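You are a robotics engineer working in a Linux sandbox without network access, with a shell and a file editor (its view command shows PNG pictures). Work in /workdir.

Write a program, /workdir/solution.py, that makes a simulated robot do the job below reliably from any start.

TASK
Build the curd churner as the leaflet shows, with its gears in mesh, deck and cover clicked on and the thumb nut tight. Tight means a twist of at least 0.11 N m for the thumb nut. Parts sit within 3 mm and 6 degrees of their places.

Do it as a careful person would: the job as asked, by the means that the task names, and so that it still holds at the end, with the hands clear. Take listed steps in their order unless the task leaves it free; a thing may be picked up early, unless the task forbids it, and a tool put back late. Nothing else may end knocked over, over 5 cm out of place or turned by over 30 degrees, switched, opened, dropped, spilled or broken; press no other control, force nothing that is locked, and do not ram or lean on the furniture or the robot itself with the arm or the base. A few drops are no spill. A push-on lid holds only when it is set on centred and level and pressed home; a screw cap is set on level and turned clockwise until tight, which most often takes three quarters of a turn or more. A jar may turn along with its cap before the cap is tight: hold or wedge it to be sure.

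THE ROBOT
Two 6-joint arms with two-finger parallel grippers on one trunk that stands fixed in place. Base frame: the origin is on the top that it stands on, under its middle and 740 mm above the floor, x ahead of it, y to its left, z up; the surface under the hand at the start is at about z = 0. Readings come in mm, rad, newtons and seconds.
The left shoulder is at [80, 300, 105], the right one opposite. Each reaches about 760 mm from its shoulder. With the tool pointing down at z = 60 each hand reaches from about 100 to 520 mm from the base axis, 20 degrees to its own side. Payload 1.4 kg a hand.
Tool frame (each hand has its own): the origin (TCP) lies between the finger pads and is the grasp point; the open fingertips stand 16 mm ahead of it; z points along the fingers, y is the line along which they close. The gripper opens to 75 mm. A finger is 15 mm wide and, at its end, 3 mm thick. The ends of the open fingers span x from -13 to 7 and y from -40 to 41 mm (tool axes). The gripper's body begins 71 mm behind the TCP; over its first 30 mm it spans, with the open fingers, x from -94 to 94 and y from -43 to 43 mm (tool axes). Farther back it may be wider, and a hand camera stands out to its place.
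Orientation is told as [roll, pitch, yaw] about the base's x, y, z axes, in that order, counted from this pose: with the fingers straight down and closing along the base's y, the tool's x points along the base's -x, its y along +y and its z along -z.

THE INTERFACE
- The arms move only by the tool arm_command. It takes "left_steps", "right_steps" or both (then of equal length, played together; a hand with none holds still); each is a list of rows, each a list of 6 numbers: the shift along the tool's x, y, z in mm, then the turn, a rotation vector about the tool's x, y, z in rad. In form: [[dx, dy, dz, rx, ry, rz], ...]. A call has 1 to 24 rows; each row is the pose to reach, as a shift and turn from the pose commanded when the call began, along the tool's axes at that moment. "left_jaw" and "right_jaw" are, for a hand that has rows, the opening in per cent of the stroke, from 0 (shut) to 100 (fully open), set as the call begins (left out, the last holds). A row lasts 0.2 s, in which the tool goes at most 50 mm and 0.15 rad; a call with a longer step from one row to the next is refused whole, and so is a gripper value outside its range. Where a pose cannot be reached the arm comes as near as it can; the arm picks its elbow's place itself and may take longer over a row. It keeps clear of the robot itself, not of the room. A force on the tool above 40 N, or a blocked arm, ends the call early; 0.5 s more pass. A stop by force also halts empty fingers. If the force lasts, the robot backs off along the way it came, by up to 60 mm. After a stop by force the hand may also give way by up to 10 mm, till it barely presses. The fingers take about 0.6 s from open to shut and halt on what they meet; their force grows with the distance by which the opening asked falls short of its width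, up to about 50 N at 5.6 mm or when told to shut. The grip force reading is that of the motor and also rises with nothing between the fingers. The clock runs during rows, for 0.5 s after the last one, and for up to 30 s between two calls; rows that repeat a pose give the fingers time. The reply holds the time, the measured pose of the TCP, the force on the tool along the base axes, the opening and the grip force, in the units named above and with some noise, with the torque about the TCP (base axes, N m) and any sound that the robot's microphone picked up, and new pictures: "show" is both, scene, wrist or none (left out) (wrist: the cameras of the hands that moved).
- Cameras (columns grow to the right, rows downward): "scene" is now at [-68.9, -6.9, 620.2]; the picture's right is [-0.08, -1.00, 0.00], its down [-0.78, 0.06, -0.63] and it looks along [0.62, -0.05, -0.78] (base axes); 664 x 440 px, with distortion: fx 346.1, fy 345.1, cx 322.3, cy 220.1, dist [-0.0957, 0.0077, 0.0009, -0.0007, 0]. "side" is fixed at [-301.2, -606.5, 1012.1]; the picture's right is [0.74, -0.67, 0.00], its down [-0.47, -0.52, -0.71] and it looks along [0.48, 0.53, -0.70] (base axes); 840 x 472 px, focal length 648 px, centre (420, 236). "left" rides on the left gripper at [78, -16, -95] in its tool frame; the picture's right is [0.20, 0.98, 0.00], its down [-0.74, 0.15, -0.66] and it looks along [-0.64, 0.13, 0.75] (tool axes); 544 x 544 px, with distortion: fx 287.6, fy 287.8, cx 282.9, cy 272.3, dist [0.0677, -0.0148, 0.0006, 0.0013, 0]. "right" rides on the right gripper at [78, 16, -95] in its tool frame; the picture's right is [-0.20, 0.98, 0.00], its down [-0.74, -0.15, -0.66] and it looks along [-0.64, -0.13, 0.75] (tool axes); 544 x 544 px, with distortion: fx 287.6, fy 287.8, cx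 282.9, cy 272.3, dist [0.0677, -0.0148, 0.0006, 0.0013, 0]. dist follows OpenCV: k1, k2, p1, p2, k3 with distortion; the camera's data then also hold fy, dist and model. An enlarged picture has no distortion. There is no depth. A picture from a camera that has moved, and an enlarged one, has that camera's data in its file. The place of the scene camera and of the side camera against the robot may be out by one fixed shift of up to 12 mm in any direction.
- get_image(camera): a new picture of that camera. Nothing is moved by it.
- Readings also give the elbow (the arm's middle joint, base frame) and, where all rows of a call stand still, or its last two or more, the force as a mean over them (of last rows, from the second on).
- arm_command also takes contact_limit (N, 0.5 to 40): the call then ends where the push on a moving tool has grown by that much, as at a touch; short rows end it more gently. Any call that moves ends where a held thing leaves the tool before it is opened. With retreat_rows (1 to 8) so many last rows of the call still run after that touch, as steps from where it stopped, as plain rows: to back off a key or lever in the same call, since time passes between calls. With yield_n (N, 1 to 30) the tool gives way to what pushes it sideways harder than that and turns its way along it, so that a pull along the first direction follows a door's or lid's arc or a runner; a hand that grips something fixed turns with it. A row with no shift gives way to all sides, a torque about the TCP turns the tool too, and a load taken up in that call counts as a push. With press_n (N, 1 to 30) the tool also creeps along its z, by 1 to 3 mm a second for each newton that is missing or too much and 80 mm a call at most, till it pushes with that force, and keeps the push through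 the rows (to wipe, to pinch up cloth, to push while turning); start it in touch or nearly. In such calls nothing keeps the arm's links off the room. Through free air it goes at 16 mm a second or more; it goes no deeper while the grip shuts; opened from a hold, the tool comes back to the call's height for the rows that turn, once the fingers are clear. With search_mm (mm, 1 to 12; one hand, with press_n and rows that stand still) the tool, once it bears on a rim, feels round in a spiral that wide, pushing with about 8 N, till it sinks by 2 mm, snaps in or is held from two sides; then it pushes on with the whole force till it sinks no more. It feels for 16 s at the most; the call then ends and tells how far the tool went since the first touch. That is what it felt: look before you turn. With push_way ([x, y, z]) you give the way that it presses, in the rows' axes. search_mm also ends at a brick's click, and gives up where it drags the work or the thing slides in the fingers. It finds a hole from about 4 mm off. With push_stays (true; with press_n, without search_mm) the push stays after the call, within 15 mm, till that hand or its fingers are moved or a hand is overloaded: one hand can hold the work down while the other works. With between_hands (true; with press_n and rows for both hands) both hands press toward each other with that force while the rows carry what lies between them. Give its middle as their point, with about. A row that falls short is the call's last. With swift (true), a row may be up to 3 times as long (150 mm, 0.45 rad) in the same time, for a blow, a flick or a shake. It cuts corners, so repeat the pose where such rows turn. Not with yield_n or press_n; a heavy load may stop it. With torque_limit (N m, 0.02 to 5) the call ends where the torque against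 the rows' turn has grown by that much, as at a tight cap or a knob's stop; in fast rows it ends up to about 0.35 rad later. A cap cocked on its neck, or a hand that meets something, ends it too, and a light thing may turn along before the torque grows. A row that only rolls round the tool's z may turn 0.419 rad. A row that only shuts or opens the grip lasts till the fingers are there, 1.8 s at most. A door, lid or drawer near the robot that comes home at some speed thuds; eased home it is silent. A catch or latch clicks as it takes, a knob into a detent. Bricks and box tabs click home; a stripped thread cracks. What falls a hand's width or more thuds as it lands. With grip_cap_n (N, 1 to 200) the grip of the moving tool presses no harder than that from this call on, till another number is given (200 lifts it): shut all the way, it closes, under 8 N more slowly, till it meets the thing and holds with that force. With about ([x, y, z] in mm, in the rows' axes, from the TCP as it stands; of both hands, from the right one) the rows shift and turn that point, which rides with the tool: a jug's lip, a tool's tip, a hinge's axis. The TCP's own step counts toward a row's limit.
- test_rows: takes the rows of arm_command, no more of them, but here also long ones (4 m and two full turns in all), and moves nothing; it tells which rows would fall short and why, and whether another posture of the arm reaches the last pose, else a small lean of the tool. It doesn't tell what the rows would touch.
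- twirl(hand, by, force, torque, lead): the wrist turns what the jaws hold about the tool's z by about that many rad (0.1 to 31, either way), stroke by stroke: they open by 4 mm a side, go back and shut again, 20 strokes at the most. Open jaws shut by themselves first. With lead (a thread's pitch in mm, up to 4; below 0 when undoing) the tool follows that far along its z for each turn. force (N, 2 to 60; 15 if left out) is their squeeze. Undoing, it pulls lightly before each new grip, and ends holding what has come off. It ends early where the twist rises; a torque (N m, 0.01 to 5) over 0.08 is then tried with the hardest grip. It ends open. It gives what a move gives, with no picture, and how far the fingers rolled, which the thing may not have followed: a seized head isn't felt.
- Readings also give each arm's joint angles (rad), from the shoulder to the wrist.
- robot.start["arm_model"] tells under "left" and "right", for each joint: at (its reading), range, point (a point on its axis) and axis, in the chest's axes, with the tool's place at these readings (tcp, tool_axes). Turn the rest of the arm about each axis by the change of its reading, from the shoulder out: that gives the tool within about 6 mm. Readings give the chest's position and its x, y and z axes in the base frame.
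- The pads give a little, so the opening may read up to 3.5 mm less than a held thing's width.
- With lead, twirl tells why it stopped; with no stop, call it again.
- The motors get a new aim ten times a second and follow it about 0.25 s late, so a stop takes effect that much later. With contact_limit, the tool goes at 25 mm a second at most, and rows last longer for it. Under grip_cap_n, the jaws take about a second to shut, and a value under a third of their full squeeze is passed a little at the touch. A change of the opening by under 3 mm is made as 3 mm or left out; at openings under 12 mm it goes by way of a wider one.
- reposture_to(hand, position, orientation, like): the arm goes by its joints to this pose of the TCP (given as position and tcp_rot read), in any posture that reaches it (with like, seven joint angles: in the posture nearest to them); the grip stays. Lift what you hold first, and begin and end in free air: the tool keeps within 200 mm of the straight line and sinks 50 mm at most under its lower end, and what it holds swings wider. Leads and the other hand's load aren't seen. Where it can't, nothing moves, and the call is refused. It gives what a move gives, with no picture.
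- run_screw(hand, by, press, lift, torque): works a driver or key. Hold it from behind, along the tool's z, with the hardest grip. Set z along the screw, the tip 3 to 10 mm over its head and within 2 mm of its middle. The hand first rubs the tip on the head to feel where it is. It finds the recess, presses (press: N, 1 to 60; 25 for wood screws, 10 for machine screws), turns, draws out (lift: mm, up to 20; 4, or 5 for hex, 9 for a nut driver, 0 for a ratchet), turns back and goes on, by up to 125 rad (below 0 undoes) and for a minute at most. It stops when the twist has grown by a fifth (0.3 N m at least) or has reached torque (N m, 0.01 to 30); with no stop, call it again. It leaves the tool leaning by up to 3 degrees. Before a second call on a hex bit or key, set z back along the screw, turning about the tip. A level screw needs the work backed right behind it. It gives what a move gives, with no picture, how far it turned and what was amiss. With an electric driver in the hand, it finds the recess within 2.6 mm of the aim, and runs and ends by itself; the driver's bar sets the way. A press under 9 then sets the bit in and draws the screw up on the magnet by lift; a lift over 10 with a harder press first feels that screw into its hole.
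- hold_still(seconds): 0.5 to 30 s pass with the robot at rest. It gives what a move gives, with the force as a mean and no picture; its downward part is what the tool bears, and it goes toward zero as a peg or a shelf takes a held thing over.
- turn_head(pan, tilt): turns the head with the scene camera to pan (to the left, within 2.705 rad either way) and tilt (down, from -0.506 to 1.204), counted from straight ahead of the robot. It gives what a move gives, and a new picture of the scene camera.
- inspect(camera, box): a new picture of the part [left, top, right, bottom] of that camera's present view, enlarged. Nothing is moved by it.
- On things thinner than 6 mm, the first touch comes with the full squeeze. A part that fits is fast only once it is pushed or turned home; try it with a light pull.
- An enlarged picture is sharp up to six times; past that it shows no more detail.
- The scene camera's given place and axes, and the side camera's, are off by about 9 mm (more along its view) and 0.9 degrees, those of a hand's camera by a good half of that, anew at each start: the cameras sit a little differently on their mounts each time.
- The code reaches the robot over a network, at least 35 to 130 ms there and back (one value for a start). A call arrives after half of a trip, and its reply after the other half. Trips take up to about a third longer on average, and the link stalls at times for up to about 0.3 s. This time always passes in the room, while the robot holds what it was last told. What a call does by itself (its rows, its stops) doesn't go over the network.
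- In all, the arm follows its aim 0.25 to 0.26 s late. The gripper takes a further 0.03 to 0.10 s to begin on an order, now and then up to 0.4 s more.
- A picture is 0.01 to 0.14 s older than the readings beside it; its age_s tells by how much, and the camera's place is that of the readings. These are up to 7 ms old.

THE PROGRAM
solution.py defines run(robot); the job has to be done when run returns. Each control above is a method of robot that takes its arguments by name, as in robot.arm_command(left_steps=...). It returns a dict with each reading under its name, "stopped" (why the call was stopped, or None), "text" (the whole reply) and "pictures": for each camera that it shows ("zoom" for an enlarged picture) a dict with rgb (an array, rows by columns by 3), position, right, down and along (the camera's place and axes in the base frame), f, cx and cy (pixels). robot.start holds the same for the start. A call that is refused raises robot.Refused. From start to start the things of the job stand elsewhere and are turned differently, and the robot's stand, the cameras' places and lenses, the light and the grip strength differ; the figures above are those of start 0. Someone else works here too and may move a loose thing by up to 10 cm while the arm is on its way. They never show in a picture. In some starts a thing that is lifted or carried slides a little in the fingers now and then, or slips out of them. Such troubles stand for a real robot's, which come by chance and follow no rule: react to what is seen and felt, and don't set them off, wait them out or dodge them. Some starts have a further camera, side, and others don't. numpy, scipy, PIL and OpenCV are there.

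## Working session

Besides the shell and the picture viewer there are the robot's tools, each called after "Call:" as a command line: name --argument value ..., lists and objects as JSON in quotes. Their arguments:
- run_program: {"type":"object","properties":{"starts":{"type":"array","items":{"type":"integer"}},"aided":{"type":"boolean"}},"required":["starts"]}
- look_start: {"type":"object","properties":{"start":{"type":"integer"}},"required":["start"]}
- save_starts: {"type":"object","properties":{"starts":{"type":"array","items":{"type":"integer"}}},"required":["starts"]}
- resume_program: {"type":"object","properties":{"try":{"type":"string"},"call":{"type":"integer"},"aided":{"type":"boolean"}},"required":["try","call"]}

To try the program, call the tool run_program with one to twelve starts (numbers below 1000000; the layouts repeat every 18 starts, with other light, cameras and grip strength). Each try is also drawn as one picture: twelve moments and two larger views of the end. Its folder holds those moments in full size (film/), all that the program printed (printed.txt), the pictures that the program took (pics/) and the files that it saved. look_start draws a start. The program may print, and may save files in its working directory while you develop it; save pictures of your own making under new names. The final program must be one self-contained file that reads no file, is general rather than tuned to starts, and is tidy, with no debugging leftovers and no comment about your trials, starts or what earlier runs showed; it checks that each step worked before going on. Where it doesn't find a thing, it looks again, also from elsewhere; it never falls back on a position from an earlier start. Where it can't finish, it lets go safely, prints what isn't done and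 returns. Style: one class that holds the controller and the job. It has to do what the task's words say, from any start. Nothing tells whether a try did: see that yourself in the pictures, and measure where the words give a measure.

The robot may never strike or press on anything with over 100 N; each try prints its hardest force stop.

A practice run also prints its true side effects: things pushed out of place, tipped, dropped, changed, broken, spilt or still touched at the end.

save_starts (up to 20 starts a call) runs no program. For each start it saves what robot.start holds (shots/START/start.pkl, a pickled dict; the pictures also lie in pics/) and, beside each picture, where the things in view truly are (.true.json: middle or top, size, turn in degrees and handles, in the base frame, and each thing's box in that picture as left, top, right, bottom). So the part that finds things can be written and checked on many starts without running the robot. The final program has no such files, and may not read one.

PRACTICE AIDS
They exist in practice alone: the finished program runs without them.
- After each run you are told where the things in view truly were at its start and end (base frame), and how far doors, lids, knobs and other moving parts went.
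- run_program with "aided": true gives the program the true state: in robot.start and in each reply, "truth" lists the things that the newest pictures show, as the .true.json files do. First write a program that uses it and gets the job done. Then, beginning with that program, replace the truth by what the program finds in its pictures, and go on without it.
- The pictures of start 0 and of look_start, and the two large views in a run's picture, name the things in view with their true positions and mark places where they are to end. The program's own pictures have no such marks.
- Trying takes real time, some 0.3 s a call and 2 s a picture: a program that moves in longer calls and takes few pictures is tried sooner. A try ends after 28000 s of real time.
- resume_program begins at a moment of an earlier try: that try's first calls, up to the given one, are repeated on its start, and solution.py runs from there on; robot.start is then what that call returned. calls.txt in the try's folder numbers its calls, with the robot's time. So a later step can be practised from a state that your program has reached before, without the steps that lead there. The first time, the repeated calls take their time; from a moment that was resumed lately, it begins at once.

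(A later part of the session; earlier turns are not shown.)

```bash
cd /workdir && cat plan.py
```

```text
from find import *

DOWN = np.diag([-1.0, 1.0, -1.0])
FINE_LEANS = np.radians([-40, -30, -20, -10, 0, 5, 10, 15, 20, 25, 32, 40])


def pointing(place, yaw=0.0, lean=0.0):
    """A tool pose with the fingers down, leaning away from the camera's side, then turned about the vertical."""
    return frame(place, turn(Z * yaw) @ turn(-Y * lean) @ DOWN)


def raised(pose, height):
    return frame(Z * height) @ pose


def tilt_of(pose):
    return np.arccos(np.clip(pose[2, 2], -1, 1))


def yaw_of(pose):
    return np.arctan2(pose[1, 0] - pose[0, 1], pose[0, 0] + pose[1, 1])


def wrapped(angle, period=2 * np.pi):
    return (angle + period / 2) % period - period / 2


def eased(arm, tools):
    """The same places of the tool, leaning outward as far as the wrist's pitch needs."""
    across, tools = unit(np.cross(tools[..., :3, 3] - arm.points[0], Z)), tools.copy()
    for _ in range(6):
        excess = np.nan_to_num(readings_for(arm, tools, arm.joints)[..., 3:4] - (arm.limits[1, 3] - 0.09), nan=0.1)
        if excess.max() < 0.005:
            break
        leans = Rotation.from_rotvec(0.7 * excess * (excess >= 0.005) * across)
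        tools[..., :3, :3] = leans.as_matrix() @ tools[..., :3, :3]
    return tools


def between(arm, start, goal, parts):
    """The tool's poses at some parts of the straight way from a start to a goal."""
    step = offset(goal, start)
    return eased(arm, np.array([nudged(start, step * part) for part in parts]))


def finger_balls(opening):
    """Balls (x, y, z, radius) that fill the fingers, in the tool's frame."""
    balls = []
    for z in (14.2, 9, 3, -4, -12, -22, -34, -47):
        near, far, inner, outer = (np.interp(z, FINGER[:, 0], column) for column in FINGER[:, 1:].T)
        radius = (outer - inner) / 2
        balls += [(x, side * (opening / 2 + inner + radius), z, radius)
                  for x in np.linspace(far + radius, near - radius, 4) for side in (1, -1)]
    return np.array(balls)


def hand_balls(arm, opening):
    balls = [(x, y, -72, 24) for x in (-76, -40, -4) for y in (-28, 0, 28)]
    balls += [(-44, 0, -120, 50), (-44, 0, -180, 50), (35, 0, -115, 30), (*arm.mount[:3, 3] + [4, 0, -4], 30)]
    return np.r_[balls, finger_balls(opening)]


def gaps(points, things):
    """How far each point is from the nearest of the things."""
    least = np.full(points.shape[:-1], 200.0)
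    for thing in things:
        x, y, z = np.moveaxis(carry(inverse(thing.pose), points), -1, 0)
        for at_x, at_y, half_x, half_y, corner, low, high, wall in thing.kind.blocks:
            along, across = np.abs(x - at_x) - half_x + corner, np.abs(y - at_y) - half_y + corner
            flat = np.hypot(np.maximum(along, 0), np.maximum(across, 0)) + np.minimum(np.maximum(along, across), 0)
            flat = np.abs(flat - corner + wall / 2) - wall / 2 if wall else flat - corner
            tall = np.maximum(low - z, z - high)
            gap = np.hypot(np.maximum(flat, 0), np.maximum(tall, 0)) + np.minimum(np.maximum(flat, tall), 0)
            least = np.minimum(least, gap)
    return least


def clearance(tools, balls, things):
    """For each pose of the tool, the least gap between its balls and the things."""
    centres = balls[:, :3] @ tools[:, :3, :3].transpose(0, 2, 1) + tools[:, None, :3, 3]
    return (gaps(centres, things) - balls[:, 3]).min(1)


def skin(kind):
    """Points all over the surface of a kind of thing."""
    low, high = kind.hull.min(0), kind.hull.max(0)
    points = np.stack(np.meshgrid(*map(np.linspace, low, high, ((high - low) // 8).astype(int) + 2)), -1).reshape(-1, 3)
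    return points[np.abs(gaps(points, [body(kind, frame())]) + 1) < 5]


def self_gap(arm, joints, opening, load=np.zeros((0, 3))):
    """For each set of joint angles, how far the hand and its load stay outside the room that the robot keeps free
    around its trunk, the feet of its arms and their upper links."""
    balls = np.array([(1, opening / 2 + 1.5, 6, -8), (-28, opening / 2, -27, 5), (-77, 44, -60, 5), (-11, 42, -57, 8),
                      (-90, 17, -113, 6), (-39, 18, -113, 18), (19, 8, -108, 0)])
    balls = np.r_[balls, balls * [1, -1, 1, 1], [[*arm.mount[:3, 3] * [1, 1.25, 1] + [2, 0, -25], 0]],
                  np.c_[load, np.full(len(load), -20)]]
    tools, points, _ = chain(arm, joints)
    centres = balls[:, :3] @ tools[:, :3, :3].transpose(0, 2, 1) + tools[:, None, :3, 3]
    own, other = arm.points[0] * [1, 1, 0], arm.points[0] * [1, -1, 0]
    rods = [(points[1][:, None], points[2][:, None], 62), (other + 105 * Z, other + 370 * Z, 66),
            (np.array([21, 0, 24]), np.array([-77, 0, 300]), 42), (0 * Z, Z, 82)]
    for foot in (own, other):
        rods += [(foot + [3, -78, 37], foot + [3, 78, 37], 51), (foot, foot + 150 * Z, 53)]
    least = np.inf
    for start, end, radius in rods:
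        way, away = end - start, centres - start
        along = np.clip((away * way).sum(-1) / (way * way).sum(-1), 0, 1)
        least = np.minimum(least, np.linalg.norm(away - along[..., None] * way, axis=-1) - radius)
    return (least - balls[:, 3]).min(1)


def aloft(arm, tool, height, opening, room):
    """The tool raised to a height, and moved aside as far as it needs to gain so much room from the robot and from
    the end of its reach."""
    def rooms(tools):
        joints = readings_for(arm, tools, arm.joints)
        slack = 200 * (joints[:, 2] - arm.limits[0, 2] - 0.2)
        return np.nan_to_num(np.minimum(self_gap(arm, joints, opening), slack), nan=-50)

    lifted, parts = raised(tool, max(0, height - tool[2, 3])), np.linspace(0.25, 1, 4)
    wanted = room + (1 - parts) * min(rooms(tool[None])[0] - room, 0)
    for distance in range(0, 161, 20):
        ends = eased(arm, np.array([frame(shift) @ lifted for shift in ring(distance, 0, 8 if distance else 1)]))
        spare = [(rooms(between(arm, tool, end, parts)) - wanted).min() for end in ends]
        if max(spare) > 0:
            return ends[np.argmax(spare)]
    return eased(arm, lifted)


def grips_of(thing, fine):
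    """The ways to hold a thing from above: the tool's poses in its frame, the width and the point held, and a cost.

    The fine ones are those with which it can be put into its seat."""
    rows, level = [], np.arctan2(thing.pose[2, 1], thing.pose[2, 0])
    for rank, (x, width, low, high) in enumerate([*thing.kind.grips, *(() if fine else thing.kind.rough)]):
        for lean in FINE_LEANS if fine else np.radians(np.arange(-180, 180, 6)):
            dip, half, along = 5.5 * abs(np.sin(lean)), min(high - low, 22) / 2, np.cos(lean)
            deepest = (half - dip) / max(abs(along), 0.5)
            for depth in {np.clip(deepest, 3, most) for most in (11, 6)} if fine else (3, 7):
                height = max(high - half, low + dip + depth * along) if along > -0.5 else high - half
                pinch = np.array([x, 0, min(height, high - 1)])
                cost = 2 * rank + 0.1 * (half - depth) + 1.5 * fine * lean ** 2
                for yaw in level + np.arange(24) * np.pi / 12:
                    pose = pointing(pinch, yaw, lean) @ frame(Z * (depth - TIP))
                    slope, down = thing.pose[2, :3] @ pose[:3, 1:3]
                    if down < -0.45 and abs(slope) < (0.5 if fine else 0.1):
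                        rows.append((pose, width, pinch, cost + 3 * (1 + down) + 5 * slope ** 2))
    poses, widths, pinches, costs = (np.array([row[column] for row in rows]) for column in range(4))
    poses = poses.reshape(-1, 4, 4)
    for width in np.unique(widths):
        pinching = clearance(poses, finger_balls(width + 1), [body(thing.kind, frame())]) < 0
        costs[pinching & (widths == width)] = np.inf
    return Record(poses=poses, widths=widths, pinches=pinches, costs=costs)


def resting_poses(thing, spot, lean):
    """Poses of a thing tipped to a lean from the upright, turned in all ways, that touch the board at a spot."""
    tilt, hull, poses = tilt_of(thing.pose), thing.kind.hull, []
    headings = [thing.pose[:3, 2] * [1, 1, 0] + 1e-6 * X] if tilt < 2.9 else [X, Y, -X, -Y]
    for heading in headings:
        axes = turn(unit(np.cross(Z, heading)) * (lean - tilt)) @ thing.pose[:3, :3]
        points = hull @ axes.T
        foot = np.r_[(points.min(0) + points.max(0))[:2] / 2, points[:, 2].min()]
        poses += [frame(spot, yaw) @ frame(-foot, axes) for yaw in tipped(Z, *range(0, 360, 20))]
    return np.array(poses)


def strain(arm, tools):
    """A cost for how near these poses bring the arm to its limits; infinite where it can't take them."""
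    joints = readings_for(arm, tools, arm.joints)
    room = np.minimum(joints - arm.limits[0], arm.limits[1] - joints)
    reach = np.linalg.norm(tools[..., :2, 3] - arm.points[0, :2], axis=-1)
    cost = (25 * (np.maximum(0.25 - room, 0) ** 2).sum(-1) + 40 * np.maximum(0.62 - room[..., 2], 0) ** 2
            + 0.1 * joints[..., 5] ** 2 + 0.5 * np.cos(joints[..., 4]) ** 2
            + (np.maximum(reach - 330, 0) / 130) ** 2 + (np.maximum(200 - reach, 0) / 70) ** 2)
    return np.where((room > [0.1, 0.1, 0.3, 0.1, 0.1, 0.1]).all(-1), cost, np.inf)


def burden(arm, tools, openings, things, close, so_far):
    """Add to some costs the strain of these poses and their nearness to the robot and to things; the close things
    may be nearer."""
    cost = so_far + strain(arm, tools)
    for opening in np.unique(openings):
        chosen, balls = np.flatnonzero(np.isfinite(cost) & (openings == opening)), hand_balls(arm, opening)
        gap = 3 * clearance(tools[chosen], balls, close) + 3
        gap[gap > 2] = np.minimum(gap[gap > 2], clearance(tools[chosen[gap > 2]], balls, things))
        cost[chosen] += np.where(gap > 2, 12 / np.clip(gap, 1, 15), np.inf)
        chosen = chosen[gap > 2]
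        gap = np.minimum(*(self_gap(arm, readings_for(arm, raised(tools[chosen], height), arm.joints), opening)
                           for height in (0, 35)))
        cost[chosen] += np.where(gap > -6, 0.1 * np.maximum(22 - gap, 0) ** 2, np.inf)
    return cost


def above(tool, thing):
    """The tool raised till its fingertips are well clear of a thing."""
    top = carry(thing.pose, thing.kind.hull)[:, 2].max()
    return raised(tool, max(20, top + 16 - carry(tool, fingers(40).points)[:, 2].min()))
```

```bash
cd /workdir && grep -n "STEP crank" runs/055_start151/log.txt | head -3; awk '/STEP crank/{f=1} f' runs/055_start151/log.txt | cut -c1-220 | head -70
```

```text
189:#382 t605 STEP crank left True 8.09 18.60 32.00
#382 t605 STEP crank left True 8.09 18.60 32.00
#391 t636 o080 look crank 78/456 78/199 [-0.0 -0.8 -0.6 -0.6 0.1 0.0 -0.0 0.1 0.0 -0.1]
#395 t639 o081 look crank 78/603 85/145 [-0.2 -0.1 -0.4 -0.1 0.0 -0.1 0.0 -0.0 0.0 0.1]
#397 t642 gripped 17.30 18.60
#398 t644 STOPPED stopped in row 4 (left hand): the held thing left the tool; the commanded pose is now the 
#399 t644 TROUBLE stopped in row 4 (left hand): the held thing left the tool; the commanded pose is now the measured one
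#401 t648 TROUBLE there is no clear way for the left hand
#403 t662 TROUBLE there is no clear way for the left hand
#403 t662 ng of the above exception, another exception occurred:

Traceback (most recent call last):
  File "/workdir/harness.py", line 55, in go
    try: body(s)
         ~~~~^^^
  File "/workdir/harness.py", line 49, in <lambda>
    def go(robot,body=lambda s:s.build(),run=None,call=None):
                               ~~~~~~~^^
  File "/workdir/job.py", line 987, in build
    self.carry_out(step)
    ~~~~~~~~~~~~~~^^^^^^
  File "/workdir/job.py", line 965, in carry_out
    self.quota(step)  # dev
    ~~~~~~~~~~^^^^^^
  File "/workdir/harness.py", line 40, in quota
    if step.n>=QUOTA: raise ZeroDivisionError('quota')
                      ^^^^^^^^^^^^^^^^^^^^^^^^^^^^^^^^
ZeroDivisionError: quota
```

```bash
cd /workdir && awk '/STEP crank/{f=1} f' runs/055_start161/log.txt | cut -c1-220 | head -110
```

```text
#457 t766 STEP crank left True 28.81 18.60 40.00
#466 t799 o090 look crank 80/306 79/246 [0.2 -0.5 -0.9 -0.1 0.0 0.1 0.2 0.1 0.0 -0.1]
#466 t799 STEP crank right True 41.00 18.60 40.00
#475 t827 o091 look crank 80/486 83/264 [0.2 1.6 0.9 0.3 -0.3 0.0 0.0 -0.0 0.0 -0.1]
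#479 t830 o092 look crank 71/381 88/77 [0.4 0.5 -0.1 0.1 0.0 -0.1 0.0 -0.0 0.0 0.5]
#484 t836 gripped 17.50 18.60
#486 t838 o093 grip crank 73/321 [0.5 -0.8 -0.5 0.7 0.4 0.8]
#487 t842 STOPPED stopped in row 9 (right hand): the held thing left the tool; the commanded pose is now the
#488 t842 TROUBLE stopped in row 9 (right hand): the held thing left the tool; the commanded pose is now the measured one
#502 t861 found jar 0.66 [281.1 44.3 74.1] 0.02
#502 t861 found crank 0.00
#502 t861 found thumb nut 0.63 [347.9 -296.7 16.3] 0.00
#502 t861 o094 survey jar 34/606,24/129,27/120,64/513,51/146,55/137,49/328,57/299,63/61,83/16,83/14 0
#511 t891 o095 look jar 62/1256 62/1264 65/1381 [0.4 -0.0 0.7 0.2 -0.2 -0.1 0.1 0.0 0.0 0.2]
#514 t891 o096 seat crank 22/212 16/290 12/351 [-0.4 0.4 -0.6 0.1 2.9 -7.6 16.1 15.3 14.7 12.6]
#517 t898 o097 world world 62/682 [-0.2 -0.1 0.2 0.1 0.1 -0.0]
#521 t898 found crank 0.00
#521 t898 o098 survey jar 26/604,22/156,27/176,25/517,9/169,31/187,13/370,19/301,16/33,21/31,56/26 0
#526 t915 o099 world world 63/424 [0.6 0.3 -0.5 -0.1 -0.0 0.1]
#530 t915 found crank 0.00
#530 t915 o100 survey jar 24/482,9/131,14/152,16/416,16/134,12/145,10/331,13/244,69/118,29/14,11/15 0
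#535 t936 o101 world world 97/221 [-0.0 0.1 -0.0 0.0 0.0 -0.0]
#539 t936 found crank 0.00
#539 t936 o102 survey jar 0/0,0/0,0/0,0/0,0/0,0/0,0/0,0/0,0/0,0/0,0/0 0
#544 t954 o103 world world 90/238 [-0.0 -0.2 -0.1 -0.1 0.0 0.1]
#548 t954 found crank 0.00
#548 t954 o104 survey jar 0/0,0/0,0/0,0/0,0/0,0/0,0/0,0/0,64/97,0/0,0/0 0
#553 t973 o105 world world 95/881 [-0.4 -0.1 0.6 -0.1 0.0 0.0]
#557 t973 found crank 0.00
#557 t973 o106 survey jar 66/33,0/0,0/0,0/0,0/0,0/0,0/0,0/0,0/0,58/18,58/20 0
#562 t994 o107 world world 96/683 [-0.2 0.1 0.3 0.1 0.1 0.1]
#566 t994 found crank 0.00
#566 t994 o108 survey jar 0/0,0/0,0/0,0/0,0/0,0/0,0/0,0/0,68/72,0/0,0/0 0
#572 t1018 o109 world world 71/1651 [-0.6 -0.0 0.0 -0.0 0.1 0.0]
#576 t1018 found crank 0.00
#576 t1018 o110 survey jar 34/647,18/166,18/169,46/535,28/172,35/172,31/351,57/328,73/28,0/0,26/24 0
#583 t1048 o111 world world 65/907 [-0.2 -0.2 -0.0 -0.2 0.1 -0.1]
#587 t1048 found crank 0.00
#587 t1048 o112 survey jar 40/494,13/128,13/129,56/412,24/131,44/128,36/318,61/255,0/0,70/12,67/13 0
#593 t1075 o113 world world 62/969 [-0.3 0.1 0.2 -0.1 0.0 -0.0]
#597 t1075 found crank 0.00
#597 t1075 o114 survey jar 35/457,23/127,23/141,49/387,29/133,33/134,30/295,59/223,75/29,38/21,52/18 0
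#602 t1100 o115 world world 64/862 [0.3 0.3 -0.4 -0.1 0.1 0.0]
#606 t1100 found crank 0.00
#606 t1100 o116 survey jar 32/388,21/108,16/117,31/328,27/103,21/112,20/266,41/194,31/117,28/11,12/11 0
#608 t1114 SNAP
#608 t1114 TROUBLE the crank is not found
#618 t1116 found jar 0.65 [281.2 44.3 74.1] 0.03
#618 t1116 found crank 0.00
#618 t1116 found thumb nut 0.62 [348.0 -296.9 16.3] 0.00
#618 t1116 o117 survey jar 35/612,23/117,24/123,64/512,50/137,55/149,49/330,58/304,62/59,83/16,84/14 0
#627 t1146 o118 look jar 62/1254 62/1276 65/1367 [0.5 0.0 0.6 0.2 -0.2 -0.1 0.1 0.0 0.1 0.1]
#630 t1146 o119 seat crank 17/250 24/284 12/360 [-0.3 -0.1 0.0 0.6 2.7 -21.3 17.4 13.8 14.4 13.3]
#633 t1153 o120 world world 62/651 [-0.2 -0.1 0.1 -0.0 0.1 -0.0]
#637 t1153 found crank 0.00
#637 t1153 o121 survey jar 24/598,19/149,26/177,21/513,5/168,29/186,11/365,15/297,4/32,23/30,46/25 0
#642 t1170 o122 world world 63/404 [0.7 0.2 -0.4 -0.0 -0.1 0.2]
#646 t1170 found crank 0.00
#646 t1170 o123 survey jar 24/480,11/129,14/148,15/415,18/129,13/143,12/325,14/242,58/119,15/13,10/15 0
#651 t1192 o124 world world 97/220 [-0.1 0.1 0.0 0.0 0.0 -0.0]
#655 t1192 found crank 0.00
#655 t1192 o125 survey jar 0/0,0/0,0/0,0/0,0/0,0/0,0/0,0/0,0/0,0/0,0/0 0
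#660 t1209 o126 world world 89/236 [0.0 0.1 -0.0 0.1 0.0 0.1]
#664 t1209 found crank 0.00
#664 t1209 o127 survey jar 0/0,0/0,0/0,0/0,0/0,0/0,0/0,0/0,65/96,0/0,0/0 0
#669 t1228 o128 world world 95/864 [-0.3 -0.1 0.4 -0.1 0.0 -0.0]
#673 t1228 found crank 0.00
#673 t1228 o129 survey jar 68/20,0/0,0/0,0/0,0/0,0/0,0/0,0/0,0/0,66/18,64/20 0
#678 t1250 o130 world world 96/683 [-0.2 -0.0 0.2 0.1 0.1 0.0]
#682 t1250 found crank 0.00
#682 t1250 o131 survey jar 0/0,0/0,0/0,0/0,0/0,0/0,0/0,0/0,65/66,0/0,0/0 0
#688 t1273 o132 world world 72/1659 [-0.5 0.0 0.1 -0.0 0.1 0.1]
#692 t1273 found crank 0.00
#692 t1273 o133 survey jar 33/652,20/168,20/169,49/536,34/175,33/178,35/361,63/327,74/27,0/0,30/24 0
#699 t1302 o134 world world 64/909 [-0.1 -0.2 0.0 -0.1 0.1 -0.1]
#703 t1302 found crank 0.00
#703 t1302 o135 survey jar 41/498,12/132,17/127,59/393,25/129,43/129,35/317,61/257,0/0,71/12,64/13 0
#709 t1330 o136 world world 62/977 [-0.5 0.2 0.2 -0.0 0.1 0.0]
#713 t1330 found crank 0.00
#713 t1330 o137 survey jar 35/462,22/126,22/139,49/378,29/139,30/141,30/291,58/224,75/27,37/21,44/18 0
#718 t1354 o138 world world 64/842 [0.4 0.3 -0.3 -0.1 0.1 0.1]
#722 t1354 found crank 0.00
#722 t1354 o139 survey jar 36/387,19/107,20/120,51/324,23/101,32/113,29/263,49/195,63/119,74/11,71/11 0
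#724 t1369 SNAP
#724 t1369 TROUBLE the crank is not found
#724 t1369 ng of the above exception, another exception occurred:

Traceback (most recent call last):
  File "/workdir/harness.py", line 55, in go
    try: body(s)
         ~~~~^^^
  File "/workdir/harness.py", line 49, in <lambda>
    def go(robot,body=lambda s:s.build(),run=None,call=None):
                               ~~~~~~~^^
  File "/workdir/job.py", line 987, in build
    self.carry_out(step)
    ~~~~~~~~~~~~~~^^^^^^
  File "/workdir/job.py", line 965, in carry_out
    self.quota(step)  # dev
    ~~~~~~~~~~^^^^^^
  File "/workdir/harness.py", line 40, in quota
    if step.n>=QUOTA: raise ZeroDivisionError('quota')
                      ^^^^^^^^^^^^^^^^^^^^^^^^^^^^^^^^
ZeroDivisionError: quota
```

```bash
cd /workdir && cat harness.py && cat shapes.py
```

```text
# dev harness: logging, overlays, state snapshots
import time,pickle,traceback
from job import *
from geo import draw
cv2.setNumThreads(1)
np.set_printoptions(precision=1,suppress=True,linewidth=200)
class Spy:
    def __init__(s,robot): s.rb=robot; s.start=robot.start; s.Refused=robot.Refused; s.n=0
    def __getattr__(s,name):
        f=getattr(s.rb,name)
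        def g(**k):
            s.n+=1; return f(**k)
        return g
def fmt(a):
    if isinstance(a,(float,np.floating)): return '%.2f'%a
    if isinstance(a,(np.ndarray,list,tuple)) and np.asarray(a).dtype.kind in 'fiub': return '['+' '.join('%.1f'%x for x in np.ravel(a))+']'
    return str(a)
import shapes,glob,os
KINDS={k:v for k,v in vars(shapes).items() if isinstance(v,Record)}
RECORD=False; QUOTA=3
class P(pickle.Pickler):
    def persistent_id(s,o):
        if isinstance(o,Spy): return 'robot'
        if isinstance(o,Record):
            for k,v in KINDS.items():
                if v is o: return k
class Dev(Churner):
    def snap(s):
        d=dict(vars(s)); d['lenses']={k:dict(v,rgb=np.zeros((*v['rgb'].shape[:2],0),np.uint8)) for k,v in s.lenses.items()}; d['reply']={k:v for k,v in s.reply.items() if k!='pictures'}
        P(open('state%04d.pkl'%s.robot.n,'wb')).dump(d); s.note('SNAP')
    def record(s,arms,views,thing,parts,held,blinds):
        pk=lambda v:Record(png=cv2.imencode('.png',np.asarray(v.rgb).astype(np.uint8))[1],f=v.f,centre=v.centre,pose=v.rig.pose)
        nm=lambda b:(b.kind.name if hasattr(b,'kind') else b.shape,b.pose)
        if RECORD: P(open('r%03d.pkl'%(s.k+1),'wb')).dump(Record(arms=[Record(**{**vars(a),'held':None}) for a in arms],views=[pk(v) for v in views],thing=thing and nm(thing),parts=[nm(p) for p in parts],held=[nm(p) for p in held],blinds=[nm(b) for b in blinds]))
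    def truth(s,name):
        r=s.robot.get_image(camera='scene'); return ' '.join('%s %d,%d,%d y%d t%d'%(name,*t['centre'],t['yaw'],t['tilt']) for t in r.get('truth',[]) if name in t['name'])
    k=0
    def quota(s,step):
        step.n=getattr(step,'n',0)+1
        if step.n>=QUOTA: raise ZeroDivisionError('quota')
    def trace(s): return traceback.format_exc()[-600:]
    def note(s,*a): open('log.txt','a').write('#%d t%.0f '%(s.robot.n,s.reply['t'])+' '.join(fmt(x) for x in a)+'\n')
    def show(s,views,bodies,tag,info,blinds=()):
        s.k+=1; o=[]; ims=[]
        for v in views:
            v.rgb=np.asarray(v.rgb).astype(np.uint8); o.append(','.join('%.0f/%d'%tuple(np.array(agreement(v,b,blinds))*[100,1]) for b in bodies)); im=draw(v,bodies,blinds,sp=5)
            ims.append(np.pad(im,((0,max(0,544-im.shape[0])),(0,0),(0,0)))[:544])
        cv2.imwrite('o%03d_%s.jpg'%(s.k,tag),np.hstack(ims),[1,92]); s.note('o%03d'%s.k,tag,bodies[0].kind.name,*o,info)
def go(robot,body=lambda s:s.build(),run=None,call=None):
    spy=Spy(robot); t=time.time()
    if run is None: s=Dev(spy)
    else:
        u=pickle.Unpickler(open(glob.glob('/workdir/runs/%s*/state%04d.pkl'%(run,call))[0],'rb')); u.persistent_load=lambda k:spy if k=='robot' else KINDS[k]
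        s=Dev.__new__(Dev); s.refuted=[]; vars(s).update(u.load()); spy.n=call
    try: body(s)
    except Exception: s.note(traceback.format_exc()[-700:]); print(traceback.format_exc()[-150:])
    print('calls',s.robot.n,'real %.0f'%(time.time()-t))
def renew(s):
    old=s.steps; s.steps=[Record(**{**vars(n),'part':o.part}) for n,o in zip(leaflet(),s.steps)]
    for t in s.things(): t.shape=t.kind.shape
def stray(s,*degs):
    step=s.step_of(CRANK)
    for d in degs:
        for a in s.arms: s.watch(a)
        s.check_seat(s.arms[0],step); s.note('crank0',np.degrees(yaw_of(step.seat))); s.lead_crank(step,np.radians(d))
    step.seat=frame(step.place); s.place_jar(s.jar.pose); s.note(s.truth('crank'),s.truth('deck'))
def strayed(*degs):
    def body(s):
        for n,o in zip(leaflet(),s.steps): o.stray=n.stray
        for a in s.arms: a.limits[0,2]=a.zeros[2]+0.05
        stray(s,*degs); s.carry_out(s.steps[-1]); s.note(s.truth('crank'),s.truth('deck')); s.clear_away()
    return body
from kin import *

BOARD_TOP = 9.0
PINS = [(-20.2, 18.0), (-20.2, -18.0)]
POST = (14.0, 0.0)
PEGS = [(-205.1, -85.2), (-130.2, -85.2)]
TIP = 15.4
FINGER = np.array([(-55, 7, -66, 3, 23), (-43.3, 6.97, -56.3, 2.52, 20.14), (-27, 6.9, -42.3, 1.64, 13.33),
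                   (-12.2, 6.68, -28.9, 0.73, 7.3), (-3.3, 6.39, -21, 0.18, 5.89), (3.6, 6.44, -15.3, 0, 4.62),
                   (13.9, 6.32, -6, 0, 2.87), (15.3, 6.04, -4.2, 0, 2.41)])


def slab(x0, x1, half, heights):
    return [np.array([[x1, half, z], [x0, half, z], [x0, -half, z], [x1, -half, z]], float) for z in heights]


def square(profile):
    return lathe([(half * 2 ** 0.5, z) for half, z in profile], n=4, phase=np.pi / 4)


def block(half, low, high, corner=None, at=(0, 0), wall=0.0):
    """An upright prism that the hands keep clear of; a round one unless a corner radius is given."""
    half = np.ones(2) * half
    return [*at, *half, half.min() if corner is None else corner, low, high, wall]


def kind(name, shape, blocks, **traits):
    """What is known of a kind of thing. Angles are in degrees.

    colour, patch, mark: its colour, how large a patch of it may look (mm2), and the middle of that patch;
    sure: what share of its edges a picture has to bear out for it to count as found;
    looks: in how many turns it is sought standing, and after what turn it looks the same;
    tilts, lying, fallen: how it may lean on the board's edge, how it may lie, and how else after a fall;
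    aliases: poses that are easily mistaken for its own; drop: from what tilt it rights itself when let go;
    grips, rough: where it may be held, as x, width, lowest and highest z; the rough ones only to turn it over."""
    usual = dict(name=name, shape=shape, blocks=np.array(blocks), hull=shape.points, sure=0.55, tilts=(), lying=(),
                 fallen=(), aliases=(), drop=0, grips=(), rough=())
    return Record(**{**usual, **traits})


def tipped(axis, *angles):
    return [turn(axis * np.radians(angle)) for angle in angles]


def beater_blades():
    side = np.array([(2, 4.6), (13, 4.6), (15.1, 5.5), (16, 7.6), (16, 28.2), (15.6, 29.2), (14.7, 30.1), (2, 36.3)])
    faces = [np.c_[side[:, 0], np.full(len(side), y), side[:, 1]] for y in (1, -1)]
    return [[face @ turn(Z * quarter * np.pi / 2).T for face in faces] for quarter in range(4)]


def obstacle(*blocks):
    return Record(blocks=np.array(blocks), shape=None)


BOARD = kind('board', mesh([slab(-380, 380, 150, (-BOARD_TOP, 0))]),
             [block((380, 150), -50, 0, 0), block(2000, -50, -BOARD_TOP, 0)])
PEG = kind('peg', mesh([lathe([(3, 0), (3, 14)], n=16)]), [block(3, 0, 14)])
BACKDROP = obstacle(block((400, 50), 0, 350, 0, (0, 50)))
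STOCK = obstacle(*(block(200, -BOARD_TOP, 90, 0, (600 * side, 370)) for side in (1, -1)))
UNKNOWN = obstacle(block((380, 180), 0, 135, 0))
JAR = kind('jar',
           mesh([[rounded(53.5, 49.4, 23.3, z) for z in (0, 6.2)]]
                + [lathe([(2.9, 8), (2.9, 19.9), (1.8, 21.5)], n=16, at=pin) for pin in PINS],
                [[rounded(49.9, 45.8, 19.7, 6.25)], [rounded(51, 47, 21, 70.2)], [rounded(48.6, 44.6, 18.6, 70.2)]]),
           [block((53.5, 49.4), 0, 8, 23), block((51, 47), 0, 70, 21, wall=2.4)],
           colour='teal', patch=(600, 4e4), mark=(0, 0, 6), sure=0.5, looks=(48, 360))
BEATER = kind('beater',
              mesh([lathe([(7.55, 0), (7.55, 17.6), (5, 18.6)], n=24), lathe([(4.1, 18.6), (4.1, 67)], n=24),
                    square([(2.85, 67), (2.85, 81.5), (1.36, 84)]), *beater_blades()]),
              [block(7.55, 0, 18), block((16, 1), 4.6, 33), block((1, 16), 4.6, 33), block(4.1, 0, 84)],
              colour='white', patch=(130, 4500), mark=(0, 0, 28), looks=(6, 90), grips=[(0, 8.2, 42, 67)],
              rough=[(0, 8.2, 56, 68), (0, 24.5, 8, 28), (0, 32, 8, 28)],
              lying=[turn(Y * np.pi / 2) @ roll for roll in tipped(Z, 0, 45)])
DECK = kind('deck',
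            mesh([[rounded(53.9 - inset, 49.9 - inset, 23.8 - inset, z)
                   for inset, z in ((0, 0), (0, 30.15), (2.8, 30.15), (2.8, 10.5))],
                  lathe([(3.9, 10.5), (3.9, 56), (2.95, 56.8), (2.95, 66)], n=24, at=POST),
                  *([ring(4.3, 10.5, at=pin)] for pin in PINS)]),
            [block((54, 50), 0, 10.6, 24), block((54, 50), 0, 30.3, 24, wall=2.7), block(4, 0, 66.5, at=POST)],
            colour='teal', patch=(3000, 4e4), mark=(0, 0, 15), looks=(48, 360), grips=[(POST[0], 7.9, 30, 57)],
            drop=45)
SMALL_GEAR = kind('small gear',
                  mesh([[teeth(12, [(9.8, 1.58), (12, 1.4), (14, 0.54)], z) for z in (0, 8)],
                        lathe([(7.5, 8), (7.5, 17)]), square([(3.05, 17)])]),
                  [block(14, 0, 8), block(7.5, 0, 17)], colour='yellow', patch=(80, 3200),
                  mark=(0, 0, 8), looks=(9, 90), tilts=(20, 36), grips=[(0, 15, 11, 17)],
                  rough=[(0, 27.5, 0, 8)], fallen=tipped(Y, 90, 126, 180), drop=45,
                  aliases=[frame(axes=axes) for axes in tipped(Z, -30, 30)])
BIG_GEAR = kind('big gear',
                mesh([[teeth(26, [(23.8, 1.59), (26, 1.39), (28, 0.53)], z) for z in (0, 8)],
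                      lathe([(8.9, 8), (8.9, 34.45)]), lathe([(7.7, 34.45), (7.7, 45.2)], n=6, phase=np.pi / 6),
                      [ring(4.15, 45.2)]]),
                [block(28, 0, 8), block(9, 0, 45.3)], colour='orange', patch=(700, 9000),
                mark=(0, 0, 10), looks=(10, 1800 / 26), tilts=(11, 19), grips=[(0, 18, 16, 34)],
                rough=[(0, 55.5, 0, 8)], fallen=tipped(Y, 119, 180), drop=45,
                aliases=[spin(Z * teeth * np.pi / 13) for teeth in range(-6, 7) if teeth])
COVER = kind('cover',
             mesh([lathe([(14.5, 7.6), (14.5, 18), (9.55, 18), (9.55, 7.6)], at=POST)],
                  [[rounded(54.2, 50.2, 24.1, z) for z in (4.4, 7.6)]]),
             [block((54, 50), 0, 7.6, 24), block(14.5, 0, 18, at=POST)], colour='teal', patch=(250, 4e4),
             hull=np.r_[rounded(51, 47, 21, 0), rounded(54, 50, 24, 7.6), ring(14.5, 18, at=POST)],
             mark=(*POST, 14), sure=0.43, looks=(48, 360), grips=[(POST[0], 29, 9.3, 18)], drop=45)
CRANK = kind('crank',
             mesh([lathe([(12, 0), (12, 10.8)]), [ring(7.94, 10.8, 6, phase=np.pi / 6)], slab(10, 48, 5.9, (0, 5.8)),
                   lathe([(9, 0), (9, 6.9), (6.4, 9.3), (6.6, 11.3), (9.3, 15.4), (9.3, 26.2), (8.3, 28.1),
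                          (5.9, 28.9)], at=(52.1, 0))]),
             [block(12, 0, 10.8), block((26, 6), 0, 5.8, 0, (26, 0)), block(9.3, 0, 29, at=(52.1, 0))],
             colour='orange', patch=(150, 2200), mark=(52.1, 0, 16), looks=(48, 360), tilts=(12,),
             lying=tipped(X, 90, -90), fallen=[turn(X * np.pi) @ turn(Y * 0.31)],
             grips=[(0, 24, 1.5, 10.8), (52.1, 18.6, 13, 27)], drop=30)
NUT = kind('thumb nut', mesh([lathe([(13, 0), (13, 12.6), (11, 14.6)]), [ring(4.3, 0)[::-1]]]), [block(13, 0, 14.6)],
           colour='teal', patch=(250, 2600), mark=(0, 0, 8), sure=0.5, looks=(1, 0), tilts=(20, 36),
           lying=tipped(Y, 90), aliases=[spin(X * np.pi, Z * 7.3)], grips=[(0, 26, 3, 13)], drop=45)


def fingers(opening, rows=FINGER[1:]):
    """The two fingers in the tool's frame."""
    rings = [np.array([[near, opening / 2 + inner, z], [near, opening / 2 + outer, z],
                       [far, opening / 2 + outer, z], [far, opening / 2 + inner, z]])
             for z, near, far, inner, outer in rows]
    return mesh([rings, [(corners * [1, -1, 1])[::-1] for corners in rings]], crease=-2)


def tube(start, end, radius):
    """A round rod between two points."""
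    along = unit(end - start)
    across = unit(np.cross(along, X if abs(along[0]) < 0.9 else Y))
    pose = frame(start, np.c_[across, np.cross(along, across), along])
    return [carry(pose, points) for points in lathe([(radius, 0), (radius, np.linalg.norm(end - start))], n=10)]


HOUSING = mesh([slab(-94, 15, 48, (-90, -54)), tube(np.array([-44, 0, -200.0]), np.array([-44, 0, -90.0]), 42)])
BRACKET = mesh([slab(0, 60, 22, (-135, -100)), slab(58, 98, 36, (-120, -76))])


def limbs(arm):
    """An arm's links, roughly, in the base frame."""
    tool, points, _ = chain(arm, arm.joints)
    stations = [points[0] * [1, 1, 0], points[0] + 75 * Z, *points[1:4], carry(tool, arm.wrist)]
    return mesh([tube(start - 25 * unit(end - start), end + 25 * unit(end - start), 48)
                 for start, end in zip(stations, stations[1:])])
```

View /workdir/runs/055_start151/film.png

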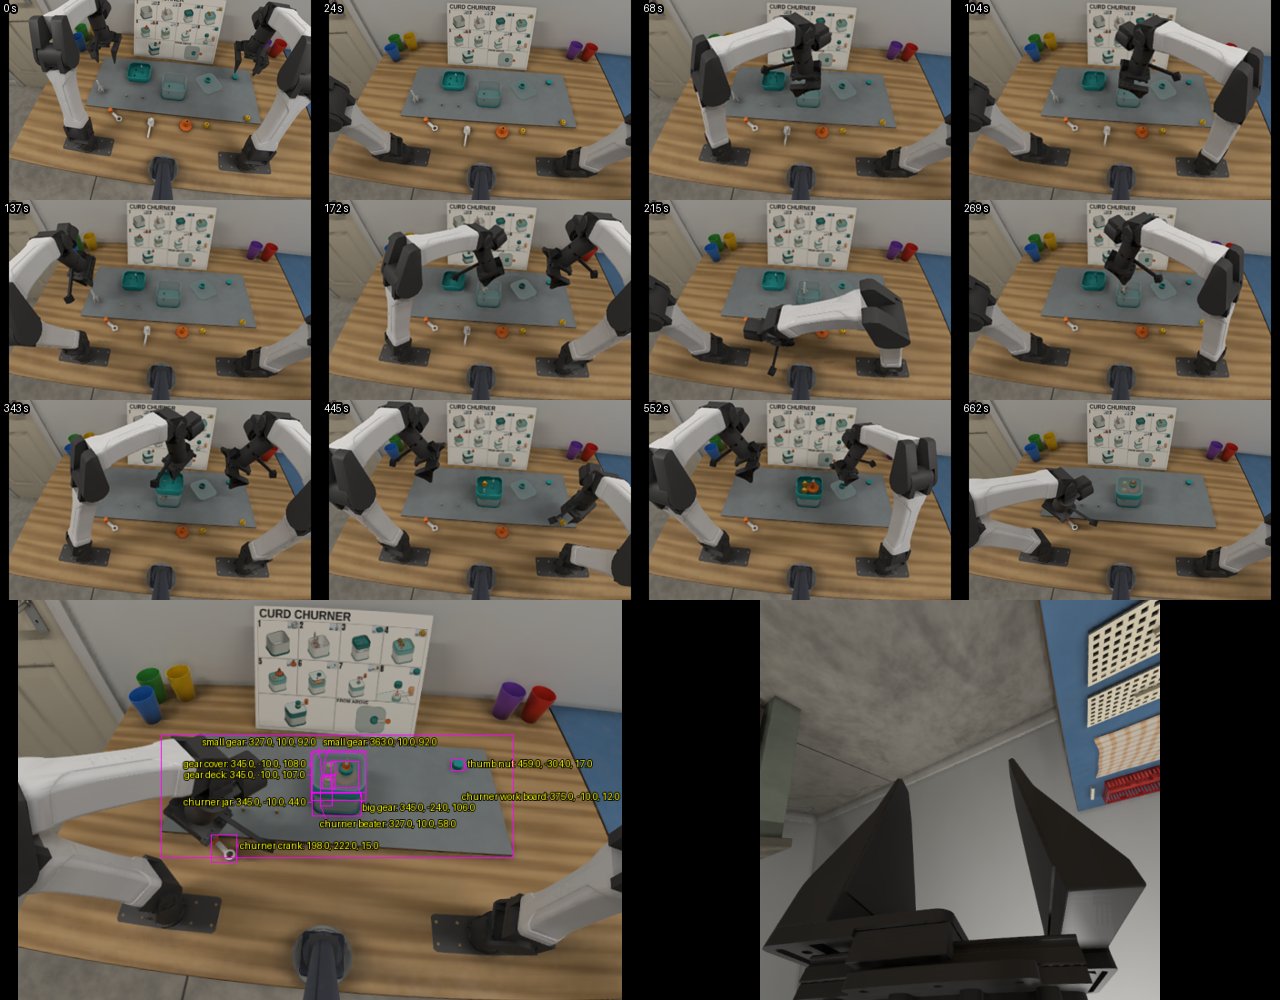

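```bash
cd /workdir && sed -n 388,405p runs/055_start151/calls.txt | cut -c1-260; ls runs/055_start151 | tail -30; cat runs/055_start151/printed.txt | tail -30 | cut -c1-250; grep -l "left the tool" runs/05[0-5]*/log.txt; grep -h "left the tool" runs/0[45]*/log.txt | grep STOPPED | wc -l
```

```text
388 634.5 s arm_command
389 635.8 s arm_command
390 635.9 s inspect
391 636.1 s inspect
392 637.5 s arm_command
393 639.1 s arm_command
394 639.1 s inspect
395 639.3 s inspect
396 640.6 s arm_command
397 642.2 s arm_command
398 643.6 s arm_command
399 644.4 s reposture_to
400 645.9 s arm_command
401 647.5 s arm_command
402 660.3 s arm_command
403 661.9 s arm_command
o076_look.jpg
o077_seat.jpg
o078_look.jpg
o079_seat.jpg
o080_look.jpg
o081_look.jpg
pics
printed.txt
solution.py
state0041.pkl
state0063.pkl
state0082.pkl
state0106.pkl
state0131.pkl
state0150.pkl
state0170.pkl
state0179.pkl
state0198.pkl
state0218.pkl
state0238.pkl
state0254.pkl
state0275.pkl
state0292.pkl
state0298.pkl
state0304.pkl
state0321.pkl
state0343.pkl
state0349.pkl
state0356.pkl
state0382.pkl
Trying again: stopped in row 4 (left hand): the held thing left the tool; the commanded pose is now the measured one.
Trying again: there is no clear way for the left hand.
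Trying again: there is no clear way for the left hand.
e 40, in quota
    if step.n>=QUOTA: raise ZeroDivisionError('quota')
                      ^^^^^^^^^^^^^^^^^^^^^^^^^^^^^^^^
ZeroDivisionError: quota

calls 403 real 985
runs/055_start151/log.txt
runs/055_start159/log.txt
runs/055_start161/log.txt
5
```

```bash
cd /workdir && for f in runs/0[45]*/log.txt; do grep -H -B8 "STOPPED.*left the tool" $f | grep -E "STEP|gripped|STOPPED" | cut -c1-170; done; echo; for f in runs/05*/log.txt; do echo -n "$(dirname $f | cut -d/ -f2) "; grep "STEP crank" $f | cut -d' ' -f5- | tr '\n' '|'; echo; done
```

```text
runs/046_start102/log.txt-#326 t552 STEP cover right True 5.25 29 20.00
runs/046_start102/log.txt-#339 t575 gripped 28.60 29
runs/046_start102/log.txt:#340 t577 STOPPED stopped in row 4 (right hand): the held thing left the tool; the commanded pose is now the
runs/055_start151/log.txt-#382 t605 STEP crank left True 8.09 18.60 32.00
runs/055_start151/log.txt-#397 t642 gripped 17.30 18.60
runs/055_start151/log.txt:#398 t644 STOPPED stopped in row 4 (left hand): the held thing left the tool; the commanded pose is now the 
runs/055_start159/log.txt-#431 t705 STEP crank left True 7.82 24.00 20.00
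runs/055_start159/log.txt-#445 t740 gripped 22.10 24.00
runs/055_start159/log.txt:#448 t744 STOPPED stopped in row 7 (left hand): the held thing left the tool; the commanded pose is now the 
runs/055_start161/log.txt-#161 t334 STEP deck left True 3.48 7.90 20.00
runs/055_start161/log.txt-#166 t339 STEP deck left True 7.35 7.90 20.00
runs/055_start161/log.txt-#179 t358 gripped 6.80 7.90
runs/055_start161/log.txt:#182 t365 STOPPED stopped in row 8 (left hand): the held thing left the tool; the commanded pose is now the 
runs/055_start161/log.txt-#457 t766 STEP crank left True 28.81 18.60 40.00
runs/055_start161/log.txt-#466 t799 STEP crank right True 41.00 18.60 40.00
runs/055_start161/log.txt-#484 t836 gripped 17.50 18.60
runs/055_start161/log.txt:#487 t842 STOPPED stopped in row 9 (right hand): the held thing left the tool; the commanded pose is now the

051_start101 
052_start101 
053_start126 left True 6.08 18.60 25.00|
053_start128 left True 5.61 18.60 20.00|
053_start129 left True 7.44 18.60 25.00|
053_start131 right True 5.68 18.60 15.00|
053_start133 left True 8.19 24.00 20.00|
053_start134 left True 6.20 18.60 20.00|left True 5.85 18.60 20.00|
053_start135 left True 4.92 18.60 20.00|
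053_start136 left True 4.70 18.60 20.00|
053_start138 left False 8.62 18.60 60.00|left True 5.30 18.60 20.00|
053_start140 left True 4.84 18.60 20.00|
053_start141 left True 7.55 18.60 32.00|
053_start143 right True 18.53 18.60 40.00|
055_start145 right True 5.76 18.60 20.00|
055_start146 left True 5.78 24.00 20.00|
055_start147 left True 7.15 18.60 25.00|
055_start148 left True 6.11 24.00 20.00|
055_start149 right True 5.45 18.60 15.00|
055_start150 left True 6.62 24.00 15.00|
055_start151 left True 8.09 18.60 32.00|
055_start155 left True 5.31 18.60 15.00|
055_start157 left True 7.22 24.00 20.00|
055_start159 left True 7.82 24.00 20.00|left True 7.85 18.60 32.00|left True 6.71 24.00 20.00|
055_start160 left True 5.87 24.00 20.00|
055_start161 left True 28.81 18.60 40.00|right True 41.00 18.60 40.00|
```

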